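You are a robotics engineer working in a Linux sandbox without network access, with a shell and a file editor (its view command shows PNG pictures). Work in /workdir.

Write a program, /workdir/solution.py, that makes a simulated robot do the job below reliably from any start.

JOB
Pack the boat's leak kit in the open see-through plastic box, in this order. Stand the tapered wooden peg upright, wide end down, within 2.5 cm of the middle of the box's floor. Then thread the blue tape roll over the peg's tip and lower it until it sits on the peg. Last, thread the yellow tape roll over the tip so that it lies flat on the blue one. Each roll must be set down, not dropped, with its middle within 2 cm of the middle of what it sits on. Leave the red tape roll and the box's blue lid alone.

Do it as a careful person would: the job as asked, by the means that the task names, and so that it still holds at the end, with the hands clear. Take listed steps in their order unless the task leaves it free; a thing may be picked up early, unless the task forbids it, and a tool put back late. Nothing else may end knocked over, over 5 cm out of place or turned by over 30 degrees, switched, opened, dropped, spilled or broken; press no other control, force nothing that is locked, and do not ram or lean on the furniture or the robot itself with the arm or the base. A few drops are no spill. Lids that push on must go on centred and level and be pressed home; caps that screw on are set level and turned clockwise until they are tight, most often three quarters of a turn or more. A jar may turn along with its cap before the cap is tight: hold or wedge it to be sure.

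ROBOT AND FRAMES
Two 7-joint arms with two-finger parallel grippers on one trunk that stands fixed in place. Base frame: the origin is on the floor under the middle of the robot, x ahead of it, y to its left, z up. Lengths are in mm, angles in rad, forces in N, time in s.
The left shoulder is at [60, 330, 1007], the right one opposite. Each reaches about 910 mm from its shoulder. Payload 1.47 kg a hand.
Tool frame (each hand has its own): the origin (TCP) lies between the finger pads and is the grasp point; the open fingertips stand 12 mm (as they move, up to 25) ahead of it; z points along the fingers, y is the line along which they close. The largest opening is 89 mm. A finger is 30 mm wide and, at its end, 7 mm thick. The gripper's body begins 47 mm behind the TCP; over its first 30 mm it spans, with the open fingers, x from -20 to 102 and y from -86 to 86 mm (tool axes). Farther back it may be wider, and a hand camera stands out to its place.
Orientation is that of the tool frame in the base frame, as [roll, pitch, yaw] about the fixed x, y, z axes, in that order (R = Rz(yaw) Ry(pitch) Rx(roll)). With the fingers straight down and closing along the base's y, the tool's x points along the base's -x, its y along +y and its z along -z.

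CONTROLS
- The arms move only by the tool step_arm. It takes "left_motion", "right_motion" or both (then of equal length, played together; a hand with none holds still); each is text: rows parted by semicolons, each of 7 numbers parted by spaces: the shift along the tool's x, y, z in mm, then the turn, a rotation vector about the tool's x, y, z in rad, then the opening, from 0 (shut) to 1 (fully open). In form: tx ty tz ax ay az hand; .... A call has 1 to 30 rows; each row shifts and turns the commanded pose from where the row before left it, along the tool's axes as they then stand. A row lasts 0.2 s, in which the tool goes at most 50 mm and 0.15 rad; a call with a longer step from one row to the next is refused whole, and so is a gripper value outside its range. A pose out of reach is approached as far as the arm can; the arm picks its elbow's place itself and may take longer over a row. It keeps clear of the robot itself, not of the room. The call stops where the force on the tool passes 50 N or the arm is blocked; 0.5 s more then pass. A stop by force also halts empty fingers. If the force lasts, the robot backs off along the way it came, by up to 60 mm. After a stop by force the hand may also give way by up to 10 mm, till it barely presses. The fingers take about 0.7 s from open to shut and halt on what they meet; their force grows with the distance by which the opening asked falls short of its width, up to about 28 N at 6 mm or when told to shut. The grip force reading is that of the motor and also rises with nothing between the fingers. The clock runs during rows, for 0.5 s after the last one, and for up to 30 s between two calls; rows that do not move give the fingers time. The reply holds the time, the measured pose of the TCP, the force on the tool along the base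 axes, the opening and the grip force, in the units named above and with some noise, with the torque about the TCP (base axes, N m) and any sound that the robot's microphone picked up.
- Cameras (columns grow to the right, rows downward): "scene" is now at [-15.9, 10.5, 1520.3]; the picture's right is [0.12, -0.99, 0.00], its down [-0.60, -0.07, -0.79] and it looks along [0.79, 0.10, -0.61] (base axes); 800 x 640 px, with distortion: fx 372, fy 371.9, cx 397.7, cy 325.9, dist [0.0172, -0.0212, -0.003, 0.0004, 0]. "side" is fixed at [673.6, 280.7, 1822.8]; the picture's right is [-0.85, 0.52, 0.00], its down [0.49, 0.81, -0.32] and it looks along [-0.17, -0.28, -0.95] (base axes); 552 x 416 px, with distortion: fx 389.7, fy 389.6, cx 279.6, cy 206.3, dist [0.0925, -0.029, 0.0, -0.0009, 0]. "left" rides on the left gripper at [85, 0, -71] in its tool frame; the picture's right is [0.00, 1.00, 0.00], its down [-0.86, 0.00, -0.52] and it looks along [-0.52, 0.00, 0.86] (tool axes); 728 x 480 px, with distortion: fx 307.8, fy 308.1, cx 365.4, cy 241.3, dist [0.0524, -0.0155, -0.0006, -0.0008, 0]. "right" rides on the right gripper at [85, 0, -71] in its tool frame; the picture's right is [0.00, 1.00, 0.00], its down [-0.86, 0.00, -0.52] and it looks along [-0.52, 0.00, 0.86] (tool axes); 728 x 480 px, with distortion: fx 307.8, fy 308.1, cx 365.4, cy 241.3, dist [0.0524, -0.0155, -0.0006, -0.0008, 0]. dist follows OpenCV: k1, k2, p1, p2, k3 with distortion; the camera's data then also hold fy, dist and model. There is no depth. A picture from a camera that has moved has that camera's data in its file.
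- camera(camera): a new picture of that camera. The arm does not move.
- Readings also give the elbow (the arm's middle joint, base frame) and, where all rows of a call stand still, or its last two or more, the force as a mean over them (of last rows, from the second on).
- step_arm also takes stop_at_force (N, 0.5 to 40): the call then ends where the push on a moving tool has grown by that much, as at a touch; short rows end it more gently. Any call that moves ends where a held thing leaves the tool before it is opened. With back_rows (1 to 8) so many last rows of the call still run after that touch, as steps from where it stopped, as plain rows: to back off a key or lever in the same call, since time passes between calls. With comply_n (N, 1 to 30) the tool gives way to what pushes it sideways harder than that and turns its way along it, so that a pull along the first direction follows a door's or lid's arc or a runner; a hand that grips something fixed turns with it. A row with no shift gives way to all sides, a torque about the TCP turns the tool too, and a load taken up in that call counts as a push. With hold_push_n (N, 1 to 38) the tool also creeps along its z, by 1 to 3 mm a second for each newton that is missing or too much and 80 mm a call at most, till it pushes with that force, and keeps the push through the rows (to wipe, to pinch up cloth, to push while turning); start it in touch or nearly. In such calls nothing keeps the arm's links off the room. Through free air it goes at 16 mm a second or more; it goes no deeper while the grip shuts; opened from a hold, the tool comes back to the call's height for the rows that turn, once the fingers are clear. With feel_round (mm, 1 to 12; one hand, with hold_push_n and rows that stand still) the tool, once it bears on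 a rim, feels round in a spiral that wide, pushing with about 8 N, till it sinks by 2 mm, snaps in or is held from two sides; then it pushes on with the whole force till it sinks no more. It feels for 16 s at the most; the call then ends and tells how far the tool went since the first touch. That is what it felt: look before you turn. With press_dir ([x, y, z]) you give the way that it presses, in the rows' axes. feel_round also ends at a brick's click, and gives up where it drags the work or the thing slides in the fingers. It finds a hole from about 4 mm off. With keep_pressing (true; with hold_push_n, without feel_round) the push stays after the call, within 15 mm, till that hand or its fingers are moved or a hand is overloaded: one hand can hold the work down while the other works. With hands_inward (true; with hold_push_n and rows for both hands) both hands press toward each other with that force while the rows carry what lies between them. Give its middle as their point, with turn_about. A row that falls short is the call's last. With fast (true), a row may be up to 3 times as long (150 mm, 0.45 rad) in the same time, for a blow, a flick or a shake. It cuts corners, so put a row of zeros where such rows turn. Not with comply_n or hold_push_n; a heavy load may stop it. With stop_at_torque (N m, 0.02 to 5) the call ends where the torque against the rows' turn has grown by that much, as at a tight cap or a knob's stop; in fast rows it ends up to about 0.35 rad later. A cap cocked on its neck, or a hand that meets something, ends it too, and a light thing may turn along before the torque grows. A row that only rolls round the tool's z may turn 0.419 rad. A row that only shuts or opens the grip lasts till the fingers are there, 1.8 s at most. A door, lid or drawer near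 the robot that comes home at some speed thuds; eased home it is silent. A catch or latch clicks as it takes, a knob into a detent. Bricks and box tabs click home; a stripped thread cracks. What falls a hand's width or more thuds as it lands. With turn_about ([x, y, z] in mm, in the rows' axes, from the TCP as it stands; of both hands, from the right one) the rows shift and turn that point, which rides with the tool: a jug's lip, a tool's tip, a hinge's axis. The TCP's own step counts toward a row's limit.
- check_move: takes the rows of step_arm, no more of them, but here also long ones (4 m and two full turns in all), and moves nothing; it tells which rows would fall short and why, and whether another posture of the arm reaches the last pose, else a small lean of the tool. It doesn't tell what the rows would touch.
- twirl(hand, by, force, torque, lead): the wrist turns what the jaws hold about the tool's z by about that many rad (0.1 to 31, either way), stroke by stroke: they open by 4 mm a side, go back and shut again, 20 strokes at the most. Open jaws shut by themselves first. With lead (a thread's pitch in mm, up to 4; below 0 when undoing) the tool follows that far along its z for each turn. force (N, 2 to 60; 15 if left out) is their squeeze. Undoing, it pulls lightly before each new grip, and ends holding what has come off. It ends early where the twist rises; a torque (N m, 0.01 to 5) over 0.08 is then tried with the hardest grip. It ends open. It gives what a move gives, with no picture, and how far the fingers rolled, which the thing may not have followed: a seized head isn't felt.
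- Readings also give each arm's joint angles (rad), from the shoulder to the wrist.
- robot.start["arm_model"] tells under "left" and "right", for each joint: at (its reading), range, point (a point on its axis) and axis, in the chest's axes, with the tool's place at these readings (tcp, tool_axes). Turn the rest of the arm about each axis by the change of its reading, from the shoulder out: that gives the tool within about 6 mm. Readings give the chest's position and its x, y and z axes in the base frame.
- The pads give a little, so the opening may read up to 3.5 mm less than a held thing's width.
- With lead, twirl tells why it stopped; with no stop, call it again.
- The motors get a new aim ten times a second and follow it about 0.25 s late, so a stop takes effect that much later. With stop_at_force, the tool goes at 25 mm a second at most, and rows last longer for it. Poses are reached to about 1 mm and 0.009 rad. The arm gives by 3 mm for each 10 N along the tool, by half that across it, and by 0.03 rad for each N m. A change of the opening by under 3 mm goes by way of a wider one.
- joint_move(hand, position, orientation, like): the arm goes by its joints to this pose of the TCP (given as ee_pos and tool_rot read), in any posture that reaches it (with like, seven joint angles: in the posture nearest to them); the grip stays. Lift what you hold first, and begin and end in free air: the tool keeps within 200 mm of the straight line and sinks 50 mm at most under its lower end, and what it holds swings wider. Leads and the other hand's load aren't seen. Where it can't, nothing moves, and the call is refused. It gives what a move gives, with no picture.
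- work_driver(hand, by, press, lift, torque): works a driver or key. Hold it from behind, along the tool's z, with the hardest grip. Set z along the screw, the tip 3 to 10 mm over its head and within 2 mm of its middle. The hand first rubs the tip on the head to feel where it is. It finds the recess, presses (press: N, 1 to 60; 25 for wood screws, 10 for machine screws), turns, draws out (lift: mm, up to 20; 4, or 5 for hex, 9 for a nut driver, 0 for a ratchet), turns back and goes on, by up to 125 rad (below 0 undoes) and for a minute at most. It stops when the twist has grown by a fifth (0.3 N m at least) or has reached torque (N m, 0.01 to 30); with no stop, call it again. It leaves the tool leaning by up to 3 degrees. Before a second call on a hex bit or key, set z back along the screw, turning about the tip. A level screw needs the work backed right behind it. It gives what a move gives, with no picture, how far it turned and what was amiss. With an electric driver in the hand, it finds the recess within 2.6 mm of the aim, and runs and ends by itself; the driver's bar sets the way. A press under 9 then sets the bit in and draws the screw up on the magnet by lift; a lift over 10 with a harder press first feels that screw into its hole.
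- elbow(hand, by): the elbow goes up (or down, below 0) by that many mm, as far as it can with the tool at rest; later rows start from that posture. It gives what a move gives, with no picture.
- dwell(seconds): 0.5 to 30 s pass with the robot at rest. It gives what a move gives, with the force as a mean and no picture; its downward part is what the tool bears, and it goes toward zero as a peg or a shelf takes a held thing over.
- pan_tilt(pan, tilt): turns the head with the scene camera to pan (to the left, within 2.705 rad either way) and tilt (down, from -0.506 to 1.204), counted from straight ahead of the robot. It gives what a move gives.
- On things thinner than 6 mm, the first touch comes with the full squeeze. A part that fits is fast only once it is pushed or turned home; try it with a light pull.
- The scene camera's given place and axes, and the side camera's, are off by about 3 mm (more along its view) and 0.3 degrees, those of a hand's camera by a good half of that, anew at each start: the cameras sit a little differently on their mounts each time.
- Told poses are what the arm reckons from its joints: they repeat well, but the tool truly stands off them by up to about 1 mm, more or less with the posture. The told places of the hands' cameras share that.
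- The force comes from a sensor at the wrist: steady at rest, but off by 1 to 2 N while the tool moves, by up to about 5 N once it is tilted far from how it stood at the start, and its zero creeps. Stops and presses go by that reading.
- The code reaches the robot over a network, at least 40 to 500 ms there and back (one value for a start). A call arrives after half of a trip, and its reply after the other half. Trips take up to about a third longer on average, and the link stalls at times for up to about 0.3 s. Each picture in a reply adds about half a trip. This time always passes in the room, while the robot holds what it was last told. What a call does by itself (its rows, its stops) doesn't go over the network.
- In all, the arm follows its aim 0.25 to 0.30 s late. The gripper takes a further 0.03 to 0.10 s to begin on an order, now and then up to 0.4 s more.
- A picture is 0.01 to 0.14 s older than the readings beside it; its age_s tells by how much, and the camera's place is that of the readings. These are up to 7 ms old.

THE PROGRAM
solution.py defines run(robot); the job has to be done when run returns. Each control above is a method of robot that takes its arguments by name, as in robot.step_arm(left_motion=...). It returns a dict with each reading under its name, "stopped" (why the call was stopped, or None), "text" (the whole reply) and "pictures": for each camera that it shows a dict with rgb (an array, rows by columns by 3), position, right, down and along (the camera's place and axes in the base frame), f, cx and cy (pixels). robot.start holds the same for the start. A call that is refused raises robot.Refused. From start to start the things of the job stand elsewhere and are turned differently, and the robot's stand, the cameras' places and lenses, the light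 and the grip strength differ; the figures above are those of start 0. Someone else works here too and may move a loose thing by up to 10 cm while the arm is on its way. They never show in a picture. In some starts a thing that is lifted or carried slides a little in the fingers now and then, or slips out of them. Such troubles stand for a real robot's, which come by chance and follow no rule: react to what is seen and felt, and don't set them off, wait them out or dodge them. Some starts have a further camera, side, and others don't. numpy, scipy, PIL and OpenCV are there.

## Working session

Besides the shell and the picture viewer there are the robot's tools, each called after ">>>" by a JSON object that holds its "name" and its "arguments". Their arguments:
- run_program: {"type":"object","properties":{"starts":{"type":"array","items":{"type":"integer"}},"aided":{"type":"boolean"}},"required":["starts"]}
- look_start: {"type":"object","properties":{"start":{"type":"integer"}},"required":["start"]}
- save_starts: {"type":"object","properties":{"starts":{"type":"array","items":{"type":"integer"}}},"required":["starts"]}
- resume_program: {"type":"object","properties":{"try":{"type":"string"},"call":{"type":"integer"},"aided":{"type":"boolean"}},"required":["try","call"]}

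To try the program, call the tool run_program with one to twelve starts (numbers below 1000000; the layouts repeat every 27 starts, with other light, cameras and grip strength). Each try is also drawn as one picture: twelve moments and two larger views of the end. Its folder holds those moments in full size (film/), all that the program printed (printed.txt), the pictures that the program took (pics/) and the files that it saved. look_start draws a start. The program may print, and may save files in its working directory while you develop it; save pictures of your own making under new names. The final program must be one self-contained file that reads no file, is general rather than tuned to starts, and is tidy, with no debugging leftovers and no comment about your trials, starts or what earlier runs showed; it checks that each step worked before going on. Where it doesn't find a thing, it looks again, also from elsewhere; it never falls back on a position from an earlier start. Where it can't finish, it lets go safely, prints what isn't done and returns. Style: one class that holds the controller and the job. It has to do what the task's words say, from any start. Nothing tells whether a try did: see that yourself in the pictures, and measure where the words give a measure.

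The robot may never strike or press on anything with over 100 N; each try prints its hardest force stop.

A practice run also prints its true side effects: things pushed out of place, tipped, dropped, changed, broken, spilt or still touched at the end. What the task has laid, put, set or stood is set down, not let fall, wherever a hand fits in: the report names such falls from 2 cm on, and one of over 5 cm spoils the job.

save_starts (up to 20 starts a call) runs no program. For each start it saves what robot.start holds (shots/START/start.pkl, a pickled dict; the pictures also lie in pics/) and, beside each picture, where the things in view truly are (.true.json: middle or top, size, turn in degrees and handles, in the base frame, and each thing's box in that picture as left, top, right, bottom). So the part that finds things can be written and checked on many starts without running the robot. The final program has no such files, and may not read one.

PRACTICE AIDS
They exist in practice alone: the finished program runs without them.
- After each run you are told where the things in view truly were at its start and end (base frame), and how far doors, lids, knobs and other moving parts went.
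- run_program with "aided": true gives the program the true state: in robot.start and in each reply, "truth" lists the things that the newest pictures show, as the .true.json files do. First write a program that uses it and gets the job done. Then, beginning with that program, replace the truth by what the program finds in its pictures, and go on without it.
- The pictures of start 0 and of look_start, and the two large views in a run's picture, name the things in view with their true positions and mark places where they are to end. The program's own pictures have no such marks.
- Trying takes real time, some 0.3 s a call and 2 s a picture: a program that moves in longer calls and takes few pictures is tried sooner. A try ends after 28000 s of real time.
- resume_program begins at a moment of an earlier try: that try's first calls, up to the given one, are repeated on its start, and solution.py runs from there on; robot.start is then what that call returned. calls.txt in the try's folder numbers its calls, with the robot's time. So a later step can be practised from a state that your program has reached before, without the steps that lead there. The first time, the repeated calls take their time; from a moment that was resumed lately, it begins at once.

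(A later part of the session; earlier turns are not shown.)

>>> {"name": "run_program", "arguments": {"starts": [10809,10810,10811,10812,10813,10814,10815,10816,10817], "aided": false}}

```text
start 10809: the program ran to its end; ended at 182 s after 83 calls; force stops 0; side effects: none; picture: runs/028_start10809/film.png
truly, at the start (base frame, mm): softwood bung middle [633.0, 167.0, 947.0], turned -107.0 degrees; blue box top [695.0, -190.0, 914.0], turned -90.0 degrees; insulating tape roll middle [640.0, 80.0, 919.0], turned 98.0 degrees; insulating tape roll middle [790.0, 258.0, 919.0], turned -96.0 degrees; food box middle [695.0, -190.0, 944.0], turned -90.0 degrees; upper basket key middle [786.0, -115.0, 1180.0], slid to -0.0 (shut 0.0, open 3.0); lower basket key middle [786.0, -115.0, 1070.0], slid to -0.0 (shut 0.0, open 3.0); air fryer heat dial middle [774.0, -115.0, 985.0], turned to 140.0 degrees (shut 0.0, open 210.0)
truly, at the end (base frame, mm): softwood bung middle [698.0, -191.0, 951.0], turned -147.0 degrees; blue box top [695.0, -190.0, 914.0], turned -90.0 degrees; insulating tape roll middle [698.0, -190.0, 961.0], turned 58.0 degrees; insulating tape roll middle [697.0, -191.0, 979.0], turned -157.0 degrees; insulating tape roll middle [680.0, 300.0, 919.0], turned -90.0 degrees; food box middle [695.0, -190.0, 944.0], turned -90.0 degrees; microwave door middle [708.0, -544.0, 1222.0], turned to 0.0 degrees (shut 0.0, open 100.0); upper basket key middle [786.0, -115.0, 1180.0], slid to -0.0 (shut 0.0, open 3.0); lower basket key middle [786.0, -115.0, 1070.0], slid to -0.0 (shut 0.0, open 3.0)
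truly, parts that move: upper basket key slides from 0 (shut) to 3 (open) mm: -0 at the start, -0 to -0 on the way, -0 at the end; lower basket key slides from 0 (shut) to 3 (open) mm: -0 at the start, -0 to -0 on the way, -0 at the end; air fryer heat dial turns from 0 (shut) to 210 (open) degrees: 140 at the start, 140 to 140 on the way, 140 at the end; microwave door turns from 0 (shut) to 100 (open) degrees: 0 at the start, 0 to 0 on the way, 0 at the end; upper air fryer drawer slides from 0 (shut) to 220 (open) mm: 0 at the start, 0 to 0 on the way, 0 at the end; lower air fryer drawer slides from 0 (shut) to 220 (open) mm: 0 at the start, 0 to 0 on the way, 0 at the end; dry goods drawer slides from 0 (shut) to 450 (open) mm: 0 at the start, 0 to 0 on the way, 0 at the end; mug cupboard door turns from 0 (shut) to 100 (open) degrees: 0 at the start, 0 to 0 on the way, 0 at the end

start 10810: the program ran to its end; ended at 287 s after 109 calls; force stops 0; side effects: none; picture: runs/028_start10810/film.png
truly, at the start (base frame, mm): softwood bung middle [698.0, -83.0, 947.0], turned -31.0 degrees; blue box top [643.0, -285.0, 914.0], turned 179.0 degrees; insulating tape roll middle [748.0, 254.0, 919.0], turned 73.0 degrees; insulating tape roll middle [846.0, 244.0, 919.0], turned -75.0 degrees; upper basket key middle [736.0, -165.0, 1180.0], slid to -0.0 (shut 0.0, open 3.0); insulating tape roll middle [630.0, 250.0, 919.0], turned -90.0 degrees; lower basket key middle [736.0, -165.0, 1070.0], slid to -0.0 (shut 0.0, open 3.0); air fryer heat dial middle [724.0, -165.0, 985.0], turned to 140.0 degrees (shut 0.0, open 210.0); food box middle [643.0, -285.0, 944.0], turned 179.0 degrees; upper air fryer drawer middle [810.0, -28.0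, 1179.0], slid to 0.0 (shut 0.0, open 220.0)
truly, at the end (base frame, mm): softwood bung middle [648.0, -285.0, 951.0], turned -45.0 degrees; blue box top [643.0, -285.0, 914.0], turned 179.0 degrees; insulating tape roll middle [648.0, -285.0, 961.0], turned -47.0 degrees; insulating tape roll middle [649.0, -286.0, 979.0], turned -118.0 degrees; food box middle [643.0, -285.0, 944.0], turned 179.0 degrees; insulating tape roll middle [630.0, 250.0, 919.0], turned -90.0 degrees; upper basket key middle [736.0, -165.0, 1180.0], slid to -0.0 (shut 0.0, open 3.0); lower basket key middle [736.0, -165.0, 1070.0], slid to -0.0 (shut 0.0, open 3.0); air fryer heat dial middle [724.0, -165.0, 985.0], turned to 140.0 degrees (shut 0.0, open 210.0); lid middle [700.0, 430.0, 915.0], turned -90.0 degrees; microwave door middle [658.0, -594.0, 1222.0], turned to 0.0 degrees (shut 0.0, open 100.0)
truly, parts that move: upper basket key slides from 0 (shut) to 3 (open) mm: -0 at the start, -0 to -0 on the way, -0 at the end; lower basket key slides from 0 (shut) to 3 (open) mm: -0 at the start, -0 to -0 on the way, -0 at the end; air fryer heat dial turns from 0 (shut) to 210 (open) degrees: 140 at the start, 140 to 140 on the way, 140 at the end; upper air fryer drawer slides from 0 (shut) to 220 (open) mm: 0 at the start, 0 to 0 on the way, 0 at the end; microwave door turns from 0 (shut) to 100 (open) degrees: 0 at the start, 0 to 0 on the way, 0 at the end; lower air fryer drawer slides from 0 (shut) to 220 (open) mm: 0 at the start, 0 to 0 on the way, 0 at the end; microwave turntable turns from 0 (shut) to 90 (open) degrees: 0 at the start, 0 to 0 on the way, 0 at the end; mug cupboard door turns from 0 (shut) to 100 (open) degrees: 0 at the start, 0 to 0 on the way,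 0 at the end

start 10811: the program ran to its end; ended at 179 s after 83 calls; force stops 0; side effects: none; picture: runs/028_start10811/film.png
truly, at the start (base frame, mm): softwood bung middle [705.0, -80.0, 947.0], turned 176.0 degrees; blue box top [645.0, -240.0, 914.0], turned -90.0 degrees; insulating tape roll middle [645.0, 120.0, 919.0], turned -115.0 degrees; insulating tape roll middle [802.0, 191.0, 919.0], turned -24.0 degrees; upper basket key middle [736.0, -165.0, 1180.0], slid to -0.0 (shut 0.0, open 3.0); food box middle [645.0, -240.0, 944.0], turned -90.0 degrees; lower basket key middle [736.0, -165.0, 1070.0], slid to -0.0 (shut 0.0, open 3.0); insulating tape roll middle [630.0, 250.0, 919.0], turned -90.0 degrees; air fryer heat dial middle [724.0, -165.0, 985.0], turned to 140.0 degrees (shut 0.0, open 210.0)
truly, at the end (base frame, mm): softwood bung middle [646.0, -241.0, 951.0], turned 146.0 degrees; blue box top [645.0, -240.0, 914.0], turned -90.0 degrees; insulating tape roll middle [646.0, -241.0, 961.0], turned -156.0 degrees; insulating tape roll middle [645.0, -241.0, 979.0], turned -46.0 degrees; insulating tape roll middle [630.0, 250.0, 919.0], turned -90.0 degrees; food box middle [645.0, -240.0, 944.0], turned -90.0 degrees; upper basket key middle [736.0, -165.0, 1180.0], slid to -0.0 (shut 0.0, open 3.0); lower basket key middle [736.0, -165.0, 1070.0], slid to -0.0 (shut 0.0, open 3.0); air fryer heat dial middle [724.0, -165.0, 985.0], turned to 140.0 degrees (shut 0.0, open 210.0); lid middle [700.0, 430.0, 915.0], turned -90.0 degrees; microwave door middle [658.0, -594.0, 1222.0], turned to 0.0 degrees (shut 0.0, open 100.0)
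truly, parts that move: upper basket key slides from 0 (shut) to 3 (open) mm: -0 at the start, -0 to -0 on the way, -0 at the end; lower basket key slides from 0 (shut) to 3 (open) mm: -0 at the start, -0 to -0 on the way, -0 at the end; air fryer heat dial turns from 0 (shut) to 210 (open) degrees: 140 at the start, 140 to 140 on the way, 140 at the end; microwave door turns from 0 (shut) to 100 (open) degrees: 0 at the start, 0 to 0 on the way, 0 at the end; upper air fryer drawer slides from 0 (shut) to 220 (open) mm: 0 at the start, 0 to 0 on the way, 0 at the end; lower air fryer drawer slides from 0 (shut) to 220 (open) mm: 0 at the start, 0 to 0 on the way, 0 at the end; dry goods drawer slides from 0 (shut) to 450 (open) mm: 0 at the start, 0 to 0 on the way, 0 at the end

start 10812: the program ran to its end; ended at 186 s after 85 calls; force stops 0; side effects: none; picture: runs/028_start10812/film.png
truly, at the start (base frame, mm): softwood bung middle [571.0, -89.0, 947.0], turned 77.0 degrees; blue box top [595.0, -240.0, 914.0], turned -90.0 degrees; insulating tape roll middle [691.0, 267.0, 919.0], turned 155.0 degrees; insulating tape roll middle [802.0, 181.0, 919.0], turned -68.0 degrees; lower basket key middle [686.0, -165.0, 1070.0], slid to -0.0 (shut 0.0, open 3.0); insulating tape roll middle [580.0, 250.0, 919.0], turned -90.0 degrees; food box middle [595.0, -240.0, 944.0], turned -90.0 degrees; air fryer heat dial middle [674.0, -165.0, 985.0], turned to 140.0 degrees (shut 0.0, open 210.0); upper air fryer drawer middle [760.0, -28.0, 1179.0], slid to 0.0 (shut 0.0, open 220.0)
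truly, at the end (base frame, mm): softwood bung middle [595.0, -238.0, 951.0], turned 126.0 degrees; blue box top [595.0, -240.0, 914.0], turned -90.0 degrees; insulating tape roll middle [595.0, -238.0, 961.0], turned 104.0 degrees; insulating tape roll middle [596.0, -239.0, 979.0], turned -73.0 degrees; food box middle [595.0, -240.0, 944.0], turned -90.0 degrees; insulating tape roll middle [580.0, 250.0, 919.0], turned -90.0 degrees; upper basket key middle [686.0, -165.0, 1180.0], slid to -0.0 (shut 0.0, open 3.0); lower basket key middle [686.0, -165.0, 1070.0], slid to -0.0 (shut 0.0, open 3.0); air fryer heat dial middle [674.0, -165.0, 985.0], turned to 140.0 degrees (shut 0.0, open 210.0); lid middle [650.0, 430.0, 915.0], turned -90.0 degrees; microwave door middle [608.0, -594.0, 1222.0], turned to 0.0 degrees (shut 0.0, open 100.0)
truly, parts that move: lower basket key slides from 0 (shut) to 3 (open) mm: -0 at the start, -0 to -0 on the way, -0 at the end; air fryer heat dial turns from 0 (shut) to 210 (open) degrees: 140 at the start, 140 to 140 on the way, 140 at the end; upper air fryer drawer slides from 0 (shut) to 220 (open) mm: 0 at the start, 0 to 0 on the way, 0 at the end; microwave door turns from 0 (shut) to 100 (open) degrees: 0 at the start, 0 to 0 on the way, 0 at the end; upper basket key slides from 0 (shut) to 3 (open) mm: -0 at the start, -0 to -0 on the way, -0 at the end; lower air fryer drawer slides from 0 (shut) to 220 (open) mm: 0 at the start, 0 to 0 on the way, 0 at the end; mug cupboard door turns from 0 (shut) to 100 (open) degrees: 0 at the start, 0 to 0 on the way, 0 at the end; dry goods drawer slides from 0 (shut) to 450 (open) mm: 0 at the start, 0 to 0 on the way, 0 at the end

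start 10813: the program ran to its end; ended at 181 s after 70 calls; force stops 0; side effects: none; picture: runs/028_start10813/film.png
truly, at the start (base frame, mm): softwood bung middle [602.0, 11.0, 947.0], turned -99.0 degrees; blue box top [645.0, -140.0, 914.0], turned -90.0 degrees; insulating tape roll middle [681.0, 149.0, 919.0], turned 96.0 degrees; insulating tape roll middle [756.0, 233.0, 919.0], turned 133.0 degrees; upper basket key middle [736.0, -65.0, 1180.0], slid to -0.0 (shut 0.0, open 3.0); food box middle [645.0, -140.0, 944.0], turned -90.0 degrees; insulating tape roll middle [630.0, 350.0, 919.0], turned -90.0 degrees; lower basket key middle [736.0, -65.0, 1070.0], slid to -0.0 (shut 0.0, open 3.0); air fryer heat dial middle [724.0, -65.0, 985.0], turned to 140.0 degrees (shut 0.0, open 210.0)
truly, at the end (base frame, mm): softwood bung middle [646.0, -138.0, 951.0], turned -58.0 degrees; blue box top [645.0, -140.0, 914.0], turned -90.0 degrees; insulating tape roll middle [646.0, -138.0, 961.0], turned 107.0 degrees; insulating tape roll middle [646.0, -138.0, 979.0], turned 114.0 degrees; insulating tape roll middle [630.0, 350.0, 919.0], turned -90.0 degrees; food box middle [645.0, -140.0, 944.0], turned -90.0 degrees; upper basket key middle [736.0, -65.0, 1180.0], slid to -0.0 (shut 0.0, open 3.0); microwave door middle [658.0, -494.0, 1222.0], turned to 0.0 degrees (shut 0.0, open 100.0); lower basket key middle [736.0, -65.0, 1070.0], slid to -0.0 (shut 0.0, open 3.0); air fryer heat dial middle [724.0, -65.0, 985.0], turned to 140.0 degrees (shut 0.0, open 210.0); lid middle [700.0, 530.0, 915.0], turned -90.0 degrees
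truly, parts that move: upper basket key slides from 0 (shut) to 3 (open) mm: -0 at the start, -0 to -0 on the way, -0 at the end; lower basket key slides from 0 (shut) to 3 (open) mm: -0 at the start, -0 to -0 on the way, -0 at the end; air fryer heat dial turns from 0 (shut) to 210 (open) degrees: 140 at the start, 140 to 140 on the way, 140 at the end; microwave door turns from 0 (shut) to 100 (open) degrees: 0 at the start, 0 to 0 on the way, 0 at the end; upper air fryer drawer slides from 0 (shut) to 220 (open) mm: 0 at the start, 0 to 0 on the way, 0 at the end; lower air fryer drawer slides from 0 (shut) to 220 (open) mm: 0 at the start, 0 to 0 on the way, 0 at the end; mug cupboard door turns from 0 (shut) to 100 (open) degrees: 0 at the start, 0 to 0 on the way, 0 at the end; dry goods drawer slides from 0 (shut) to 450 (open) mm: 0 at the start, 0 to 0 on the way, 0 at the end

start 10814: the program ran to its end; ended at 207 s after 83 calls; force stops 0; side effects: none; picture: runs/028_start10814/film.png
truly, at the start (base frame, mm): softwood bung middle [688.0, 15.0, 947.0], turned 128.0 degrees; blue box top [645.0, -140.0, 914.0], turned -90.0 degrees; insulating tape roll middle [722.0, 374.0, 919.0], turned -17.0 degrees; insulating tape roll middle [654.0, 124.0, 919.0], turned -1.0 degrees; upper basket key middle [736.0, -65.0, 1180.0], slid to -0.0 (shut 0.0, open 3.0); food box middle [645.0, -140.0, 944.0], turned -90.0 degrees; lower basket key middle [736.0, -65.0, 1070.0], slid to -0.0 (shut 0.0, open 3.0); air fryer heat dial middle [724.0, -65.0, 985.0], turned to 140.0 degrees (shut 0.0, open 210.0); insulating tape roll middle [630.0, 350.0, 919.0], turned -90.0 degrees
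truly, at the end (base frame, mm): softwood bung middle [646.0, -140.0, 951.0], turned 88.0 degrees; blue box top [645.0, -140.0, 914.0], turned -90.0 degrees; insulating tape roll middle [646.0, -140.0, 961.0], turned -107.0 degrees; insulating tape roll middle [647.0, -141.0, 979.0], turned 9.0 degrees; insulating tape roll middle [630.0, 350.0, 919.0], turned -90.0 degrees; food box middle [645.0, -140.0, 944.0], turned -90.0 degrees; upper basket key middle [736.0, -65.0, 1180.0], slid to -0.0 (shut 0.0, open 3.0); lower basket key middle [736.0, -65.0, 1070.0], slid to -0.0 (shut 0.0, open 3.0); microwave door middle [658.0, -494.0, 1222.0], turned to 0.0 degrees (shut 0.0, open 100.0); air fryer heat dial middle [724.0, -65.0, 985.0], turned to 140.0 degrees (shut 0.0, open 210.0); lid middle [700.0, 530.0, 915.0], turned -90.0 degrees
truly, parts that move: upper basket key slides from 0 (shut) to 3 (open) mm: -0 at the start, -0 to -0 on the way, -0 at the end; lower basket key slides from 0 (shut) to 3 (open) mm: -0 at the start, -0 to -0 on the way, -0 at the end; air fryer heat dial turns from 0 (shut) to 210 (open) degrees: 140 at the start, 140 to 140 on the way, 140 at the end; microwave door turns from 0 (shut) to 100 (open) degrees: 0 at the start, 0 to 0 on the way, 0 at the end; upper air fryer drawer slides from 0 (shut) to 220 (open) mm: 0 at the start, 0 to 0 on the way, 0 at the end; lower air fryer drawer slides from 0 (shut) to 220 (open) mm: 0 at the start, 0 to 0 on the way, 0 at the end; mug cupboard door turns from 0 (shut) to 100 (open) degrees: 0 at the start, 0 to 0 on the way, 0 at the end; dry goods drawer slides from 0 (shut) to 450 (open) mm: 0 at the start, 0 to 0 on the way, 0 at the end

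start 10815: the program ran to its end; ended at 180 s after 77 calls; force stops 0; side effects: none; picture: runs/028_start10815/film.png
truly, at the start (base frame, mm): softwood bung middle [769.0, 269.0, 947.0], turned 22.0 degrees; blue box top [645.0, -140.0, 914.0], turned -90.0 degrees; insulating tape roll middle [670.0, 47.0, 919.0], turned -36.0 degrees; insulating tape roll middle [791.0, 368.0, 919.0], turned -51.0 degrees; food box middle [645.0, -140.0, 944.0], turned -90.0 degrees; upper basket key middle [736.0, -65.0, 1180.0], slid to -0.0 (shut 0.0, open 3.0); lower basket key middle [736.0, -65.0, 1070.0], slid to -0.0 (shut 0.0, open 3.0); insulating tape roll middle [630.0, 350.0, 919.0], turned -90.0 degrees; air fryer heat dial middle [724.0, -65.0, 985.0], turned to 140.0 degrees (shut 0.0, open 210.0)
truly, at the end (base frame, mm): softwood bung middle [645.0, -137.0, 951.0], turned 22.0 degrees; blue box top [645.0, -140.0, 914.0], turned -90.0 degrees; insulating tape roll middle [645.0, -137.0, 961.0], turned -86.0 degrees; insulating tape roll middle [643.0, -138.0, 979.0], turned -111.0 degrees; insulating tape roll middle [630.0, 350.0, 919.0], turned -90.0 degrees; food box middle [645.0, -140.0, 944.0], turned -90.0 degrees; upper basket key middle [736.0, -65.0, 1180.0], slid to -0.0 (shut 0.0, open 3.0); lower basket key middle [736.0, -65.0, 1070.0], slid to -0.0 (shut 0.0, open 3.0); microwave door middle [658.0, -494.0, 1222.0], turned to 0.0 degrees (shut 0.0, open 100.0); air fryer heat dial middle [724.0, -65.0, 985.0], turned to 140.0 degrees (shut 0.0, open 210.0); lid middle [700.0, 530.0, 915.0], turned -90.0 degrees
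truly, parts that move: upper basket key slides from 0 (shut) to 3 (open) mm: -0 at the start, -0 to -0 on the way, -0 at the end; lower basket key slides from 0 (shut) to 3 (open) mm: -0 at the start, -0 to -0 on the way, -0 at the end; air fryer heat dial turns from 0 (shut) to 210 (open) degrees: 140 at the start, 140 to 140 on the way, 140 at the end; microwave door turns from 0 (shut) to 100 (open) degrees: 0 at the start, 0 to 0 on the way, 0 at the end; upper air fryer drawer slides from 0 (shut) to 220 (open) mm: 0 at the start, 0 to 0 on the way, 0 at the end; lower air fryer drawer slides from 0 (shut) to 220 (open) mm: 0 at the start, 0 to 0 on the way, 0 at the end; dry goods drawer slides from 0 (shut) to 450 (open) mm: 0 at the start, 0 to 0 on the way, 0 at the end; mug cupboard door turns from 0 (shut) to 100 (open) degrees: 0 at the start, 0 to 0 on the way, 0 at the end

start 10816: the program ran to its end; ended at 189 s after 83 calls; force stops 0; side effects: none; picture: runs/028_start10816/film.png
truly, at the start (base frame, mm): softwood bung middle [606.0, 84.0, 947.0], turned 3.0 degrees; blue box top [645.0, -140.0, 914.0], turned -90.0 degrees; insulating tape roll middle [727.0, 262.0, 919.0], turned 112.0 degrees; insulating tape roll middle [597.0, 247.0, 919.0], turned -153.0 degrees; food box middle [645.0, -140.0, 944.0], turned -90.0 degrees; upper basket key middle [736.0, -65.0, 1180.0], slid to -0.0 (shut 0.0, open 3.0); lower basket key middle [736.0, -65.0, 1070.0], slid to -0.0 (shut 0.0, open 3.0); air fryer heat dial middle [724.0, -65.0, 985.0], turned to 140.0 degrees (shut 0.0, open 210.0); insulating tape roll middle [630.0, 350.0, 919.0], turned -90.0 degrees
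truly, at the end (base frame, mm): softwood bung middle [646.0, -139.0, 951.0], turned -37.0 degrees; blue box top [645.0, -140.0, 914.0], turned -90.0 degrees; insulating tape roll middle [646.0, -139.0, 961.0], turned 69.0 degrees; insulating tape roll middle [647.0, -140.0, 979.0], turned 157.0 degrees; insulating tape roll middle [630.0, 350.0, 919.0], turned -90.0 degrees; food box middle [645.0, -140.0, 944.0], turned -90.0 degrees; microwave door middle [658.0, -494.0, 1222.0], turned to 0.0 degrees (shut 0.0, open 100.0); upper basket key middle [736.0, -65.0, 1180.0], slid to -0.0 (shut 0.0, open 3.0); lower basket key middle [736.0, -65.0, 1070.0], slid to -0.0 (shut 0.0, open 3.0); air fryer heat dial middle [724.0, -65.0, 985.0], turned to 140.0 degrees (shut 0.0, open 210.0); lid middle [700.0, 530.0, 915.0], turned -90.0 degrees; mug cupboard door middle [594.0, -550.0, 874.0], turned to 0.0 degrees (shut 0.0, open 100.0)
truly, parts that move: upper basket key slides from 0 (shut) to 3 (open) mm: -0 at the start, -0 to -0 on the way, -0 at the end; lower basket key slides from 0 (shut) to 3 (open) mm: -0 at the start, -0 to -0 on the way, -0 at the end; air fryer heat dial turns from 0 (shut) to 210 (open) degrees: 140 at the start, 140 to 140 on the way, 140 at the end; microwave door turns from 0 (shut) to 100 (open) degrees: 0 at the start, 0 to 0 on the way, 0 at the end; mug cupboard door turns from 0 (shut) to 100 (open) degrees: 0 at the start, 0 to 0 on the way, 0 at the end; upper air fryer drawer slides from 0 (shut) to 220 (open) mm: 0 at the start, 0 to 0 on the way, 0 at the end; lower air fryer drawer slides from 0 (shut) to 220 (open) mm: 0 at the start, 0 to 0 on the way, 0 at the end; dry goods drawer slides from 0 (shut) to 450 (open) mm: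 0 at the start, 0 to 0 on the way, 0 at the end

start 10817: the program ran to its end; ended at 189 s after 85 calls; force stops 0; side effects: none; picture: runs/028_start10817/film.png
truly, at the start (base frame, mm): softwood bung middle [713.0, -2.0, 947.0], turned -20.0 degrees; blue box top [695.0, -240.0, 914.0], turned -90.0 degrees; insulating tape roll middle [711.0, -69.0, 919.0], turned -84.0 degrees; insulating tape roll middle [867.0, 229.0, 919.0], turned 166.0 degrees; food box middle [695.0, -240.0, 944.0], turned -90.0 degrees; insulating tape roll middle [680.0, 250.0, 919.0], turned -90.0 degrees; upper basket key middle [786.0, -165.0, 1180.0], slid to -0.0 (shut 0.0, open 3.0); lower basket key middle [786.0, -165.0, 1070.0], slid to -0.0 (shut 0.0, open 3.0); air fryer heat dial middle [774.0, -165.0, 985.0], turned to 140.0 degrees (shut 0.0, open 210.0)
truly, at the end (base frame, mm): softwood bung middle [702.0, -240.0, 951.0], turned 2.0 degrees; blue box top [695.0, -240.0, 914.0], turned -90.0 degrees; insulating tape roll middle [702.0, -240.0, 960.0], turned -84.0 degrees; insulating tape roll middle [703.0, -241.0, 978.0], turned 127.0 degrees; insulating tape roll middle [680.0, 250.0, 919.0], turned -90.0 degrees; food box middle [695.0, -240.0, 944.0], turned -90.0 degrees; microwave door middle [708.0, -594.0, 1222.0], turned to 0.0 degrees (shut 0.0, open 100.0); upper basket key middle [786.0, -165.0, 1180.0], slid to -0.0 (shut 0.0, open 3.0); lid middle [750.0, 430.0, 915.0], turned -90.0 degrees; lower basket key middle [786.0, -165.0, 1070.0], slid to -0.0 (shut 0.0, open 3.0)
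truly, parts that move: upper basket key slides from 0 (shut) to 3 (open) mm: -0 at the start, -0 to -0 on the way, -0 at the end; lower basket key slides from 0 (shut) to 3 (open) mm: -0 at the start, -0 to -0 on the way, -0 at the end; air fryer heat dial turns from 0 (shut) to 210 (open) degrees: 140 at the start, 140 to 140 on the way, 140 at the end; microwave door turns from 0 (shut) to 100 (open) degrees: 0 at the start, 0 to 0 on the way, 0 at the end; upper air fryer drawer slides from 0 (shut) to 220 (open) mm: 0 at the start, 0 to 0 on the way, 0 at the end; lower air fryer drawer slides from 0 (shut) to 220 (open) mm: 0 at the start, 0 to 0 on the way, 0 at the end; dry goods drawer slides from 0 (shut) to 450 (open) mm: 0 at the start, 0 to 0 on the way, 0 at the end; mug cupboard door turns from 0 (shut) to 100 (open) degrees: 0 at the start, 0 to 0 on the way, 0 at the end
```

```bash
cd /workdir && cmp main.py solution.py && cmp main_v16.py solution.py && echo same && wc -l solution.py && grep -nE "open\(|pickle|np\.load|imread|imwrite|truth" solution.py | head
```

```text
same
1306 solution.py
```

>>> {"name": "run_program", "arguments": {"starts": [10818,10819,10820,10821,10822,10823,10824,10825,10826]}}

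```text
start 10818: the program ran to its end; ended at 274 s after 120 calls; force stops 0; side effects: none; picture: runs/029_start10818/film.png
truly, at the start (base frame, mm): softwood bung middle [739.0, -162.0, 947.0], turned -164.0 degrees; blue box top [622.0, -100.0, 914.0], turned -93.0 degrees; insulating tape roll middle [673.0, 113.0, 919.0], turned 31.0 degrees; insulating tape roll middle [726.0, 272.0, 919.0], turned -7.0 degrees; food box middle [622.0, -100.0, 944.0], turned -93.0 degrees; upper basket key middle [736.0, -65.0, 1180.0], slid to -0.0 (shut 0.0, open 3.0); lower basket key middle [736.0, -65.0, 1070.0], slid to -0.0 (shut 0.0, open 3.0); insulating tape roll middle [630.0, 350.0, 919.0], turned -90.0 degrees; air fryer heat dial middle [724.0, -65.0, 985.0], turned to 140.0 degrees (shut 0.0, open 210.0); upper air fryer drawer middle [810.0, 72.0, 1179.0], slid to 0.0 (shut 0.0, open 220.0); microwave door middle [658.0, -494.0, 1222.0], turned to 0.0 degrees (shut 0.0, open 100.0)
truly, at the end (base frame, mm): softwood bung middle [624.0, -99.0, 951.0], turned -152.0 degrees; blue box top [622.0, -100.0, 914.0], turned -93.0 degrees; insulating tape roll middle [624.0, -99.0, 961.0], turned 18.0 degrees; insulating tape roll middle [623.0, -98.0, 979.0], turned -57.0 degrees; insulating tape roll middle [630.0, 350.0, 919.0], turned -90.0 degrees; food box middle [622.0, -100.0, 944.0], turned -93.0 degrees; upper basket key middle [736.0, -65.0, 1180.0], slid to -0.0 (shut 0.0, open 3.0); lower basket key middle [736.0, -65.0, 1070.0], slid to -0.0 (shut 0.0, open 3.0); microwave door middle [658.0, -494.0, 1222.0], turned to 0.0 degrees (shut 0.0, open 100.0); air fryer heat dial middle [724.0, -65.0, 985.0], turned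 to 140.0 degrees (shut 0.0, open 210.0); lid middle [700.0, 530.0, 915.0], turned -90.0 degrees
truly, parts that move: upper basket key slides from 0 (shut) to 3 (open) mm: -0 at the start, -0 to -0 on the way, -0 at the end; lower basket key slides from 0 (shut) to 3 (open) mm: -0 at the start, -0 to -0 on the way, -0 at the end; air fryer heat dial turns from 0 (shut) to 210 (open) degrees: 140 at the start, 140 to 140 on the way, 140 at the end; upper air fryer drawer slides from 0 (shut) to 220 (open) mm: 0 at the start, 0 to 0 on the way, 0 at the end; microwave door turns from 0 (shut) to 100 (open) degrees: 0 at the start, 0 to 0 on the way, 0 at the end; lower air fryer drawer slides from 0 (shut) to 220 (open) mm: 0 at the start, 0 to 0 on the way, 0 at the end; dry goods drawer slides from 0 (shut) to 450 (open) mm: 0 at the start, 0 to 0 on the way, 0 at the end

start 10819: the program ran to its end; ended at 145 s after 66 calls; force stops 0; side effects: none; picture: runs/029_start10819/film.png
truly, at the start (base frame, mm): softwood bung middle [707.0, 90.0, 947.0], turned -30.0 degrees; blue box top [692.0, -101.0, 914.0], turned -76.0 degrees; insulating tape roll middle [648.0, 162.0, 919.0], turned 169.0 degrees; insulating tape roll middle [687.0, 273.0, 919.0], turned -174.0 degrees; food box middle [692.0, -101.0, 944.0], turned -76.0 degrees; upper basket key middle [786.0, -65.0, 1180.0], slid to -0.0 (shut 0.0, open 3.0); lower basket key middle [786.0, -65.0, 1070.0], slid to -0.0 (shut 0.0, open 3.0); insulating tape roll middle [680.0, 350.0, 919.0], turned -90.0 degrees; air fryer heat dial middle [774.0, -65.0, 985.0], turned to 140.0 degrees (shut 0.0, open 210.0)
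truly, at the end (base frame, mm): softwood bung middle [693.0, -101.0, 951.0], turned 1.0 degrees; blue box top [692.0, -101.0, 914.0], turned -76.0 degrees; insulating tape roll middle [693.0, -101.0, 961.0], turned 139.0 degrees; insulating tape roll middle [694.0, -101.0, 979.0], turned 145.0 degrees; insulating tape roll middle [680.0, 350.0, 919.0], turned -90.0 degrees; microwave door middle [708.0, -494.0, 1222.0], turned to 0.0 degrees (shut 0.0, open 100.0); food box middle [692.0, -101.0, 944.0], turned -76.0 degrees
truly, parts that move: upper basket key slides from 0 (shut) to 3 (open) mm: -0 at the start, -0 to -0 on the way, -0 at the end; lower basket key slides from 0 (shut) to 3 (open) mm: -0 at the start, -0 to -0 on the way, -0 at the end; air fryer heat dial turns from 0 (shut) to 210 (open) degrees: 140 at the start, 140 to 140 on the way, 140 at the end; microwave door turns from 0 (shut) to 100 (open) degrees: 0 at the start, 0 to 0 on the way, 0 at the end; upper air fryer drawer slides from 0 (shut) to 220 (open) mm: 0 at the start, 0 to 0 on the way, 0 at the end; lower air fryer drawer slides from 0 (shut) to 220 (open) mm: 0 at the start, 0 to 0 on the way, 0 at the end; dry goods drawer slides from 0 (shut) to 450 (open) mm: 0 at the start, 0 to 0 on the way, 0 at the end

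start 10820: the program ran to its end; ended at 193 s after 87 calls; force stops 0; side effects: none; picture: runs/029_start10820/film.png
truly, at the start (base frame, mm): softwood bung middle [637.0, 89.0, 947.0], turned -122.0 degrees; blue box top [595.0, -240.0, 914.0], turned -90.0 degrees; insulating tape roll middle [548.0, 116.0, 919.0], turned -39.0 degrees; insulating tape roll middle [731.0, 135.0, 919.0], turned 24.0 degrees; upper basket key middle [686.0, -165.0, 1180.0], slid to -0.0 (shut 0.0, open 3.0); lower basket key middle [686.0, -165.0, 1070.0], slid to -0.0 (shut 0.0, open 3.0); air fryer heat dial middle [674.0, -165.0, 985.0], turned to 140.0 degrees (shut 0.0, open 210.0); insulating tape roll middle [580.0, 250.0, 919.0], turned -90.0 degrees; food box middle [595.0, -240.0, 944.0], turned -90.0 degrees; upper air fryer drawer middle [760.0, -28.0, 1179.0], slid to 0.0 (shut 0.0, open 220.0); potato middle [813.0, -110.0, 1327.0], turned -60.0 degrees
truly, at the end (base frame, mm): softwood bung middle [596.0, -238.0, 951.0], turned -141.0 degrees; blue box top [595.0, -240.0, 914.0], turned -90.0 degrees; insulating tape roll middle [596.0, -238.0, 961.0], turned -78.0 degrees; insulating tape roll middle [596.0, -237.0, 979.0], turned 65.0 degrees; insulating tape roll middle [580.0, 250.0, 919.0], turned -90.0 degrees; food box middle [595.0, -240.0, 944.0], turned -90.0 degrees; upper basket key middle [686.0, -165.0, 1180.0], slid to -0.0 (shut 0.0, open 3.0); lower basket key middle [686.0, -165.0, 1070.0], slid to -0.0 (shut 0.0, open 3.0); air fryer heat dial middle [674.0, -165.0, 985.0], turned to 140.0 degrees (shut 0.0, open 210.0); lid middle [650.0, 430.0, 915.0], turned -90.0 degrees; microwave door middle [608.0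, -594.0, 1222.0], turned to 0.0 degrees (shut 0.0, open 100.0)
truly, parts that move: upper basket key slides from 0 (shut) to 3 (open) mm: -0 at the start, -0 to -0 on the way, -0 at the end; lower basket key slides from 0 (shut) to 3 (open) mm: -0 at the start, -0 to -0 on the way, -0 at the end; air fryer heat dial turns from 0 (shut) to 210 (open) degrees: 140 at the start, 140 to 140 on the way, 140 at the end; upper air fryer drawer slides from 0 (shut) to 220 (open) mm: 0 at the start, 0 to 0 on the way, 0 at the end; microwave door turns from 0 (shut) to 100 (open) degrees: 0 at the start, 0 to 0 on the way, 0 at the end; lower air fryer drawer slides from 0 (shut) to 220 (open) mm: 0 at the start, 0 to 0 on the way, 0 at the end; dry goods drawer slides from 0 (shut) to 450 (open) mm: 0 at the start, 0 to 0 on the way, 0 at the end

start 10821: the program ran to its end; ended at 194 s after 86 calls; force stops 0; side effects: none; picture: runs/029_start10821/film.png
truly, at the start (base frame, mm): softwood bung middle [720.0, 261.0, 947.0], turned 23.0 degrees; blue box top [873.0, -102.0, 914.0], turned -45.0 degrees; insulating tape roll middle [709.0, 53.0, 919.0], turned -67.0 degrees; insulating tape roll middle [636.0, 279.0, 919.0], turned -146.0 degrees; insulating tape roll middle [516.0, 234.0, 919.0], turned -45.0 degrees; lid middle [438.0, 410.0, 915.0], turned -45.0 degrees
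truly, at the end (base frame, mm): softwood bung middle [874.0, -96.0, 951.0], turned 35.0 degrees; blue box top [873.0, -102.0, 914.0], turned -45.0 degrees; insulating tape roll middle [874.0, -96.0, 961.0], turned -58.0 degrees; insulating tape roll middle [874.0, -95.0, 979.0], turned -176.0 degrees; lid middle [438.0, 410.0, 915.0], turned -45.0 degrees; flat cheese box middle [587.0, 700.0, 1134.0], turned -40.0 degrees; flat cheese box middle [580.0, 707.0, 1105.0], turned -45.0 degrees; bread bin lid middle [555.0, 711.0, 1066.0], turned -45.0 degrees; insulating tape roll middle [516.0, 234.0, 919.0], turned -45.0 degrees; bread bin middle [565.0, 721.0, 978.0], turned -45.0 degrees; slate board middle [558.0, 714.0, 913.0], turned -45.0 degrees
truly, parts that move: lower basket key slides from 0 (shut) to 3 (open) mm: -0 at the start, -0 to -0 on the way, -0 at the end; upper basket key slides from 0 (shut) to 3 (open) mm: -0 at the start, -0 to -0 on the way, -0 at the end; air fryer heat dial turns from 0 (shut) to 210 (open) degrees: 140 at the start, 140 to 140 on the way, 140 at the end; upper air fryer drawer slides from 0 (shut) to 220 (open) mm: 0 at the start, 0 to 0 on the way, 0 at the end; lower air fryer drawer slides from 0 (shut) to 220 (open) mm: 0 at the start, 0 to 0 on the way, 0 at the end; dry goods drawer slides from 0 (shut) to 450 (open) mm: 0 at the start, 0 to 0 on the way, 0 at the end

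start 10822: the program ran to its end; ended at 140 s after 65 calls; force stops 0; side effects: none; picture: runs/029_start10822/film.png
truly, at the start (base frame, mm): softwood bung middle [577.0, -37.0, 947.0], turned 18.0 degrees; blue box top [595.0, -190.0, 914.0], turned -90.0 degrees; insulating tape roll middle [600.0, 105.0, 919.0], turned 41.0 degrees; insulating tape roll middle [654.0, 299.0, 919.0], turned -3.0 degrees; upper basket key middle [686.0, -115.0, 1180.0], slid to -0.0 (shut 0.0, open 3.0); lower basket key middle [686.0, -115.0, 1070.0], slid to -0.0 (shut 0.0, open 3.0); food box middle [595.0, -190.0, 944.0], turned -90.0 degrees; air fryer heat dial middle [674.0, -115.0, 985.0], turned to 140.0 degrees (shut 0.0, open 210.0); insulating tape roll middle [580.0, 300.0, 919.0], turned -90.0 degrees; upper air fryer drawer middle [760.0, 22.0, 1179.0], slid to 0.0 (shut 0.0, open 220.0)
truly, at the end (base frame, mm): softwood bung middle [598.0, -189.0, 951.0], turned 39.0 degrees; blue box top [595.0, -190.0, 914.0], turned -90.0 degrees; insulating tape roll middle [598.0, -189.0, 961.0], turned 31.0 degrees; insulating tape roll middle [597.0, -188.0, 979.0], turned -33.0 degrees; insulating tape roll middle [580.0, 300.0, 919.0], turned -90.0 degrees; food box middle [595.0, -190.0, 944.0], turned -90.0 degrees; upper basket key middle [686.0, -115.0, 1180.0], slid to -0.0 (shut 0.0, open 3.0); lower basket key middle [686.0, -115.0, 1070.0], slid to -0.0 (shut 0.0, open 3.0); air fryer heat dial middle [674.0, -115.0, 985.0], turned to 140.0 degrees (shut 0.0, open 210.0); lid middle [650.0, 480.0, 915.0], turned -90.0 degrees; microwave door middle [608.0, -544.0, 1222.0], turned to 0.0 degrees (shut 0.0, open 100.0)
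truly, parts that move: upper basket key slides from 0 (shut) to 3 (open) mm: -0 at the start, -0 to -0 on the way, -0 at the end; lower basket key slides from 0 (shut) to 3 (open) mm: -0 at the start, -0 to -0 on the way, -0 at the end; air fryer heat dial turns from 0 (shut) to 210 (open) degrees: 140 at the start, 140 to 140 on the way, 140 at the end; upper air fryer drawer slides from 0 (shut) to 220 (open) mm: 0 at the start, 0 to 0 on the way, 0 at the end; microwave door turns from 0 (shut) to 100 (open) degrees: 0 at the start, 0 to 0 on the way, 0 at the end; lower air fryer drawer slides from 0 (shut) to 220 (open) mm: 0 at the start, 0 to 0 on the way, 0 at the end; dry goods drawer slides from 0 (shut) to 450 (open) mm: 0 at the start, 0 to 0 on the way, 0 at the end

start 10823: the program ran to its end; ended at 178 s after 85 calls; force stops 0; side effects: none; picture: runs/029_start10823/film.png
truly, at the start (base frame, mm): softwood bung middle [604.0, 83.0, 947.0], turned -47.0 degrees; blue box top [640.0, -152.0, 914.0], turned 80.0 degrees; insulating tape roll middle [791.0, 238.0, 919.0], turned 113.0 degrees; insulating tape roll middle [649.0, 222.0, 919.0], turned 43.0 degrees; upper basket key middle [736.0, -115.0, 1180.0], slid to -0.0 (shut 0.0, open 3.0); food box middle [640.0, -152.0, 944.0], turned 80.0 degrees; lower basket key middle [736.0, -115.0, 1070.0], slid to -0.0 (shut 0.0, open 3.0); insulating tape roll middle [630.0, 300.0, 919.0], turned -90.0 degrees; air fryer heat dial middle [724.0, -115.0, 985.0], turned to 140.0 degrees (shut 0.0, open 210.0); upper air fryer drawer middle [810.0, 22.0, 1179.0], slid to 0.0 (shut 0.0, open 220.0)
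truly, at the end (base frame, mm): softwood bung middle [641.0, -151.0, 951.0], turned -57.0 degrees; blue box top [640.0, -152.0, 914.0], turned 80.0 degrees; insulating tape roll middle [641.0, -151.0, 961.0], turned 87.0 degrees; insulating tape roll middle [641.0, -153.0, 979.0], turned -4.0 degrees; insulating tape roll middle [630.0, 300.0, 919.0], turned -90.0 degrees; food box middle [640.0, -152.0, 944.0], turned 80.0 degrees; microwave door middle [658.0, -544.0, 1222.0], turned to 0.0 degrees (shut 0.0, open 100.0); upper basket key middle [736.0, -115.0, 1180.0], slid to -0.0 (shut 0.0, open 3.0); lower basket key middle [736.0, -115.0, 1070.0], slid to -0.0 (shut 0.0, open 3.0); air fryer heat dial middle [724.0, -115.0, 985.0], turned to 140.0 degrees (shut 0.0, open 210.0); lid middle [700.0, 480.0, 915.0], turned -90.0 degrees
truly, parts that move: upper basket key slides from 0 (shut) to 3 (open) mm: -0 at the start, -0 to -0 on the way, -0 at the end; lower basket key slides from 0 (shut) to 3 (open) mm: -0 at the start, -0 to -0 on the way, -0 at the end; air fryer heat dial turns from 0 (shut) to 210 (open) degrees: 140 at the start, 140 to 140 on the way, 140 at the end; upper air fryer drawer slides from 0 (shut) to 220 (open) mm: 0 at the start, 0 to 0 on the way, 0 at the end; microwave door turns from 0 (shut) to 100 (open) degrees: 0 at the start, 0 to 0 on the way, 0 at the end; lower air fryer drawer slides from 0 (shut) to 220 (open) mm: 0 at the start, 0 to 0 on the way, 0 at the end; dry goods drawer slides from 0 (shut) to 450 (open) mm: 0 at the start, 0 to 0 on the way, 0 at the end

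start 10824: the program ran to its end; ended at 200 s after 85 calls; force stops 0; side effects: none; picture: runs/029_start10824/film.png
truly, at the start (base frame, mm): softwood bung middle [534.0, 73.0, 947.0], turned -12.0 degrees; blue box top [584.0, -172.0, 914.0], turned -97.0 degrees; insulating tape roll middle [610.0, 79.0, 919.0], turned 128.0 degrees; insulating tape roll middle [802.0, 278.0, 919.0], turned 157.0 degrees; upper basket key middle [686.0, -165.0, 1180.0], slid to -0.0 (shut 0.0, open 3.0); lower basket key middle [686.0, -165.0, 1070.0], slid to -0.0 (shut 0.0, open 3.0); food box middle [584.0, -172.0, 944.0], turned -97.0 degrees; air fryer heat dial middle [674.0, -165.0, 985.0], turned to 140.0 degrees (shut 0.0, open 210.0); upper air fryer drawer middle [760.0, -28.0, 1179.0], slid to 0.0 (shut 0.0, open 220.0); insulating tape roll middle [580.0, 250.0, 919.0], turned -90.0 degrees; potato middle [813.0, -110.0, 1327.0], turned -60.0 degrees; lower air fryer drawer middle [760.0, -28.0, 995.0], slid to 0.0 (shut 0.0, open 220.0)
truly, at the end (base frame, mm): softwood bung middle [587.0, -168.0, 951.0], turned -62.0 degrees; blue box top [584.0, -172.0, 914.0], turned -97.0 degrees; insulating tape roll middle [587.0, -168.0, 961.0], turned 99.0 degrees; insulating tape roll middle [587.0, -167.0, 979.0], turned 84.0 degrees; insulating tape roll middle [580.0, 250.0, 919.0], turned -90.0 degrees; food box middle [584.0, -172.0, 944.0], turned -97.0 degrees; upper basket key middle [686.0, -165.0, 1180.0], slid to -0.0 (shut 0.0, open 3.0); lower basket key middle [686.0, -165.0, 1070.0], slid to -0.0 (shut 0.0, open 3.0); air fryer heat dial middle [674.0, -165.0, 985.0], turned to 140.0 degrees (shut 0.0, open 210.0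); lid middle [650.0, 430.0, 915.0], turned -90.0 degrees; microwave door middle [608.0, -594.0, 1222.0], turned to 0.0 degrees (shut 0.0, open 100.0)
truly, parts that move: upper basket key slides from 0 (shut) to 3 (open) mm: -0 at the start, -0 to -0 on the way, -0 at the end; lower basket key slides from 0 (shut) to 3 (open) mm: -0 at the start, -0 to -0 on the way, -0 at the end; air fryer heat dial turns from 0 (shut) to 210 (open) degrees: 140 at the start, 140 to 140 on the way, 140 at the end; upper air fryer drawer slides from 0 (shut) to 220 (open) mm: 0 at the start, 0 to 0 on the way, 0 at the end; lower air fryer drawer slides from 0 (shut) to 220 (open) mm: 0 at the start, 0 to 0 on the way, 0 at the end; microwave door turns from 0 (shut) to 100 (open) degrees: 0 at the start, 0 to 0 on the way, 0 at the end; dry goods drawer slides from 0 (shut) to 450 (open) mm: 0 at the start, 0 to 0 on the way, 0 at the end

start 10825: the program ran to its end; ended at 139 s after 65 calls; force stops 0; side effects: none; picture: runs/029_start10825/film.png
truly, at the start (base frame, mm): softwood bung middle [559.0, 139.0, 947.0], turned 92.0 degrees; blue box top [564.0, -216.0, 914.0], turned 92.0 degrees; insulating tape roll middle [552.0, 55.0, 919.0], turned 102.0 degrees; insulating tape roll middle [733.0, 166.0, 919.0], turned 101.0 degrees; upper basket key middle [686.0, -165.0, 1180.0], slid to -0.0 (shut 0.0, open 3.0); lower basket key middle [686.0, -165.0, 1070.0], slid to -0.0 (shut 0.0, open 3.0); insulating tape roll middle [580.0, 250.0, 919.0], turned -90.0 degrees; food box middle [564.0, -216.0, 944.0], turned 92.0 degrees; air fryer heat dial middle [674.0, -165.0, 985.0], turned to 140.0 degrees (shut 0.0, open 210.0); upper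 air fryer drawer middle [760.0, -28.0, 1179.0], slid to 0.0 (shut 0.0, open 220.0); lower air fryer drawer middle [760.0, -28.0, 995.0], slid to 0.0 (shut 0.0, open 220.0); potato middle [813.0, -110.0, 1327.0], turned -60.0 degrees
truly, at the end (base frame, mm): softwood bung middle [564.0, -216.0, 951.0], turned 53.0 degrees; blue box top [564.0, -216.0, 914.0], turned 92.0 degrees; insulating tape roll middle [564.0, -216.0, 961.0], turned 64.0 degrees; insulating tape roll middle [564.0, -216.0, 979.0], turned 112.0 degrees; food box middle [564.0, -216.0, 944.0], turned 92.0 degrees; insulating tape roll middle [580.0, 250.0, 919.0], turned -90.0 degrees; upper basket key middle [686.0, -165.0, 1180.0], slid to -0.0 (shut 0.0, open 3.0); lower basket key middle [686.0, -165.0, 1070.0], slid to -0.0 (shut 0.0, open 3.0); air fryer heat dial middle [674.0, -165.0, 985.0], turned to 140.0 degrees (shut 0.0, open 210.0); lid middle [650.0, 430.0, 915.0], turned -90.0 degrees; microwave door middle [608.0, -594.0, 1222.0], turned to 0.0 degrees (shut 0.0, open 100.0)
truly, parts that move: upper basket key slides from 0 (shut) to 3 (open) mm: -0 at the start, -0 to -0 on the way, -0 at the end; lower basket key slides from 0 (shut) to 3 (open) mm: -0 at the start, -0 to -0 on the way, -0 at the end; air fryer heat dial turns from 0 (shut) to 210 (open) degrees: 140 at the start, 140 to 140 on the way, 140 at the end; upper air fryer drawer slides from 0 (shut) to 220 (open) mm: 0 at the start, 0 to 0 on the way, 0 at the end; lower air fryer drawer slides from 0 (shut) to 220 (open) mm: 0 at the start, 0 to 0 on the way, 0 at the end; microwave door turns from 0 (shut) to 100 (open) degrees: 0 at the start, 0 to 0 on the way, 0 at the end; dry goods drawer slides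 from 0 (shut) to 450 (open) mm: 0 at the start, 0 to 0 on the way, 0 at the end

start 10826: the program ran to its end; ended at 204 s after 92 calls; force stops 0; side effects: none; picture: runs/029_start10826/film.png
truly, at the start (base frame, mm): softwood bung middle [688.0, -107.0, 947.0], turned -168.0 degrees; blue box top [695.0, -240.0, 914.0], turned -90.0 degrees; insulating tape roll middle [656.0, 36.0, 919.0], turned 82.0 degrees; insulating tape roll middle [842.0, 216.0, 919.0], turned -104.0 degrees
truly, at the end (base frame, mm): softwood bung middle [695.0, -239.0, 951.0], turned 141.0 degrees; blue box top [695.0, -240.0, 914.0], turned -90.0 degrees; insulating tape roll middle [695.0, -239.0, 961.0], turned 52.0 degrees; insulating tape roll middle [694.0, -239.0, 979.0], turned -133.0 degrees; insulating tape roll middle [680.0, 250.0, 919.0], turned -90.0 degrees; food box middle [695.0, -240.0, 944.0], turned -90.0 degrees; microwave door middle [708.0, -594.0, 1222.0], turned to 0.0 degrees (shut 0.0, open 100.0); upper basket key middle [786.0, -165.0, 1180.0], slid to -0.0 (shut 0.0, open 3.0); lower basket key middle [786.0, -165.0, 1070.0], slid to -0.0 (shut 0.0, open 3.0)
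truly, parts that move: microwave door turns from 0 (shut) to 100 (open) degrees: 0 at the start, 0 to 0 on the way, 0 at the end; upper basket key slides from 0 (shut) to 3 (open) mm: -0 at the start, -0 to -0 on the way, -0 at the end; lower basket key slides from 0 (shut) to 3 (open) mm: -0 at the start, -0 to -0 on the way, -0 at the end; air fryer heat dial turns from 0 (shut) to 210 (open) degrees: 140 at the start, 140 to 140 on the way, 140 at the end; upper air fryer drawer slides from 0 (shut) to 220 (open) mm: 0 at the start, 0 to 0 on the way, 0 at the end; lower air fryer drawer slides from 0 (shut) to 220 (open) mm: 0 at the start, 0 to 0 on the way, 0 at the end; mug cupboard door turns from 0 (shut) to 100 (open) degrees: 0 at the start, 0 to 0 on the way, 0 at the end; dry goods drawer slides from 0 (shut) to 450 (open) mm: 0 at the start, 0 to 0 on the way, 0 at the end
```

```bash
cd /workdir && for d in runs/029_*; do echo "== $d"; cat $d/printed.txt; done; cmp main.py solution.py && echo same
```

```text
== runs/029_start10818
== runs/029_start10819
== runs/029_start10820
== runs/029_start10821
== runs/029_start10822
== runs/029_start10823
== runs/029_start10824
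== runs/029_start10825
== runs/029_start10826
same
```

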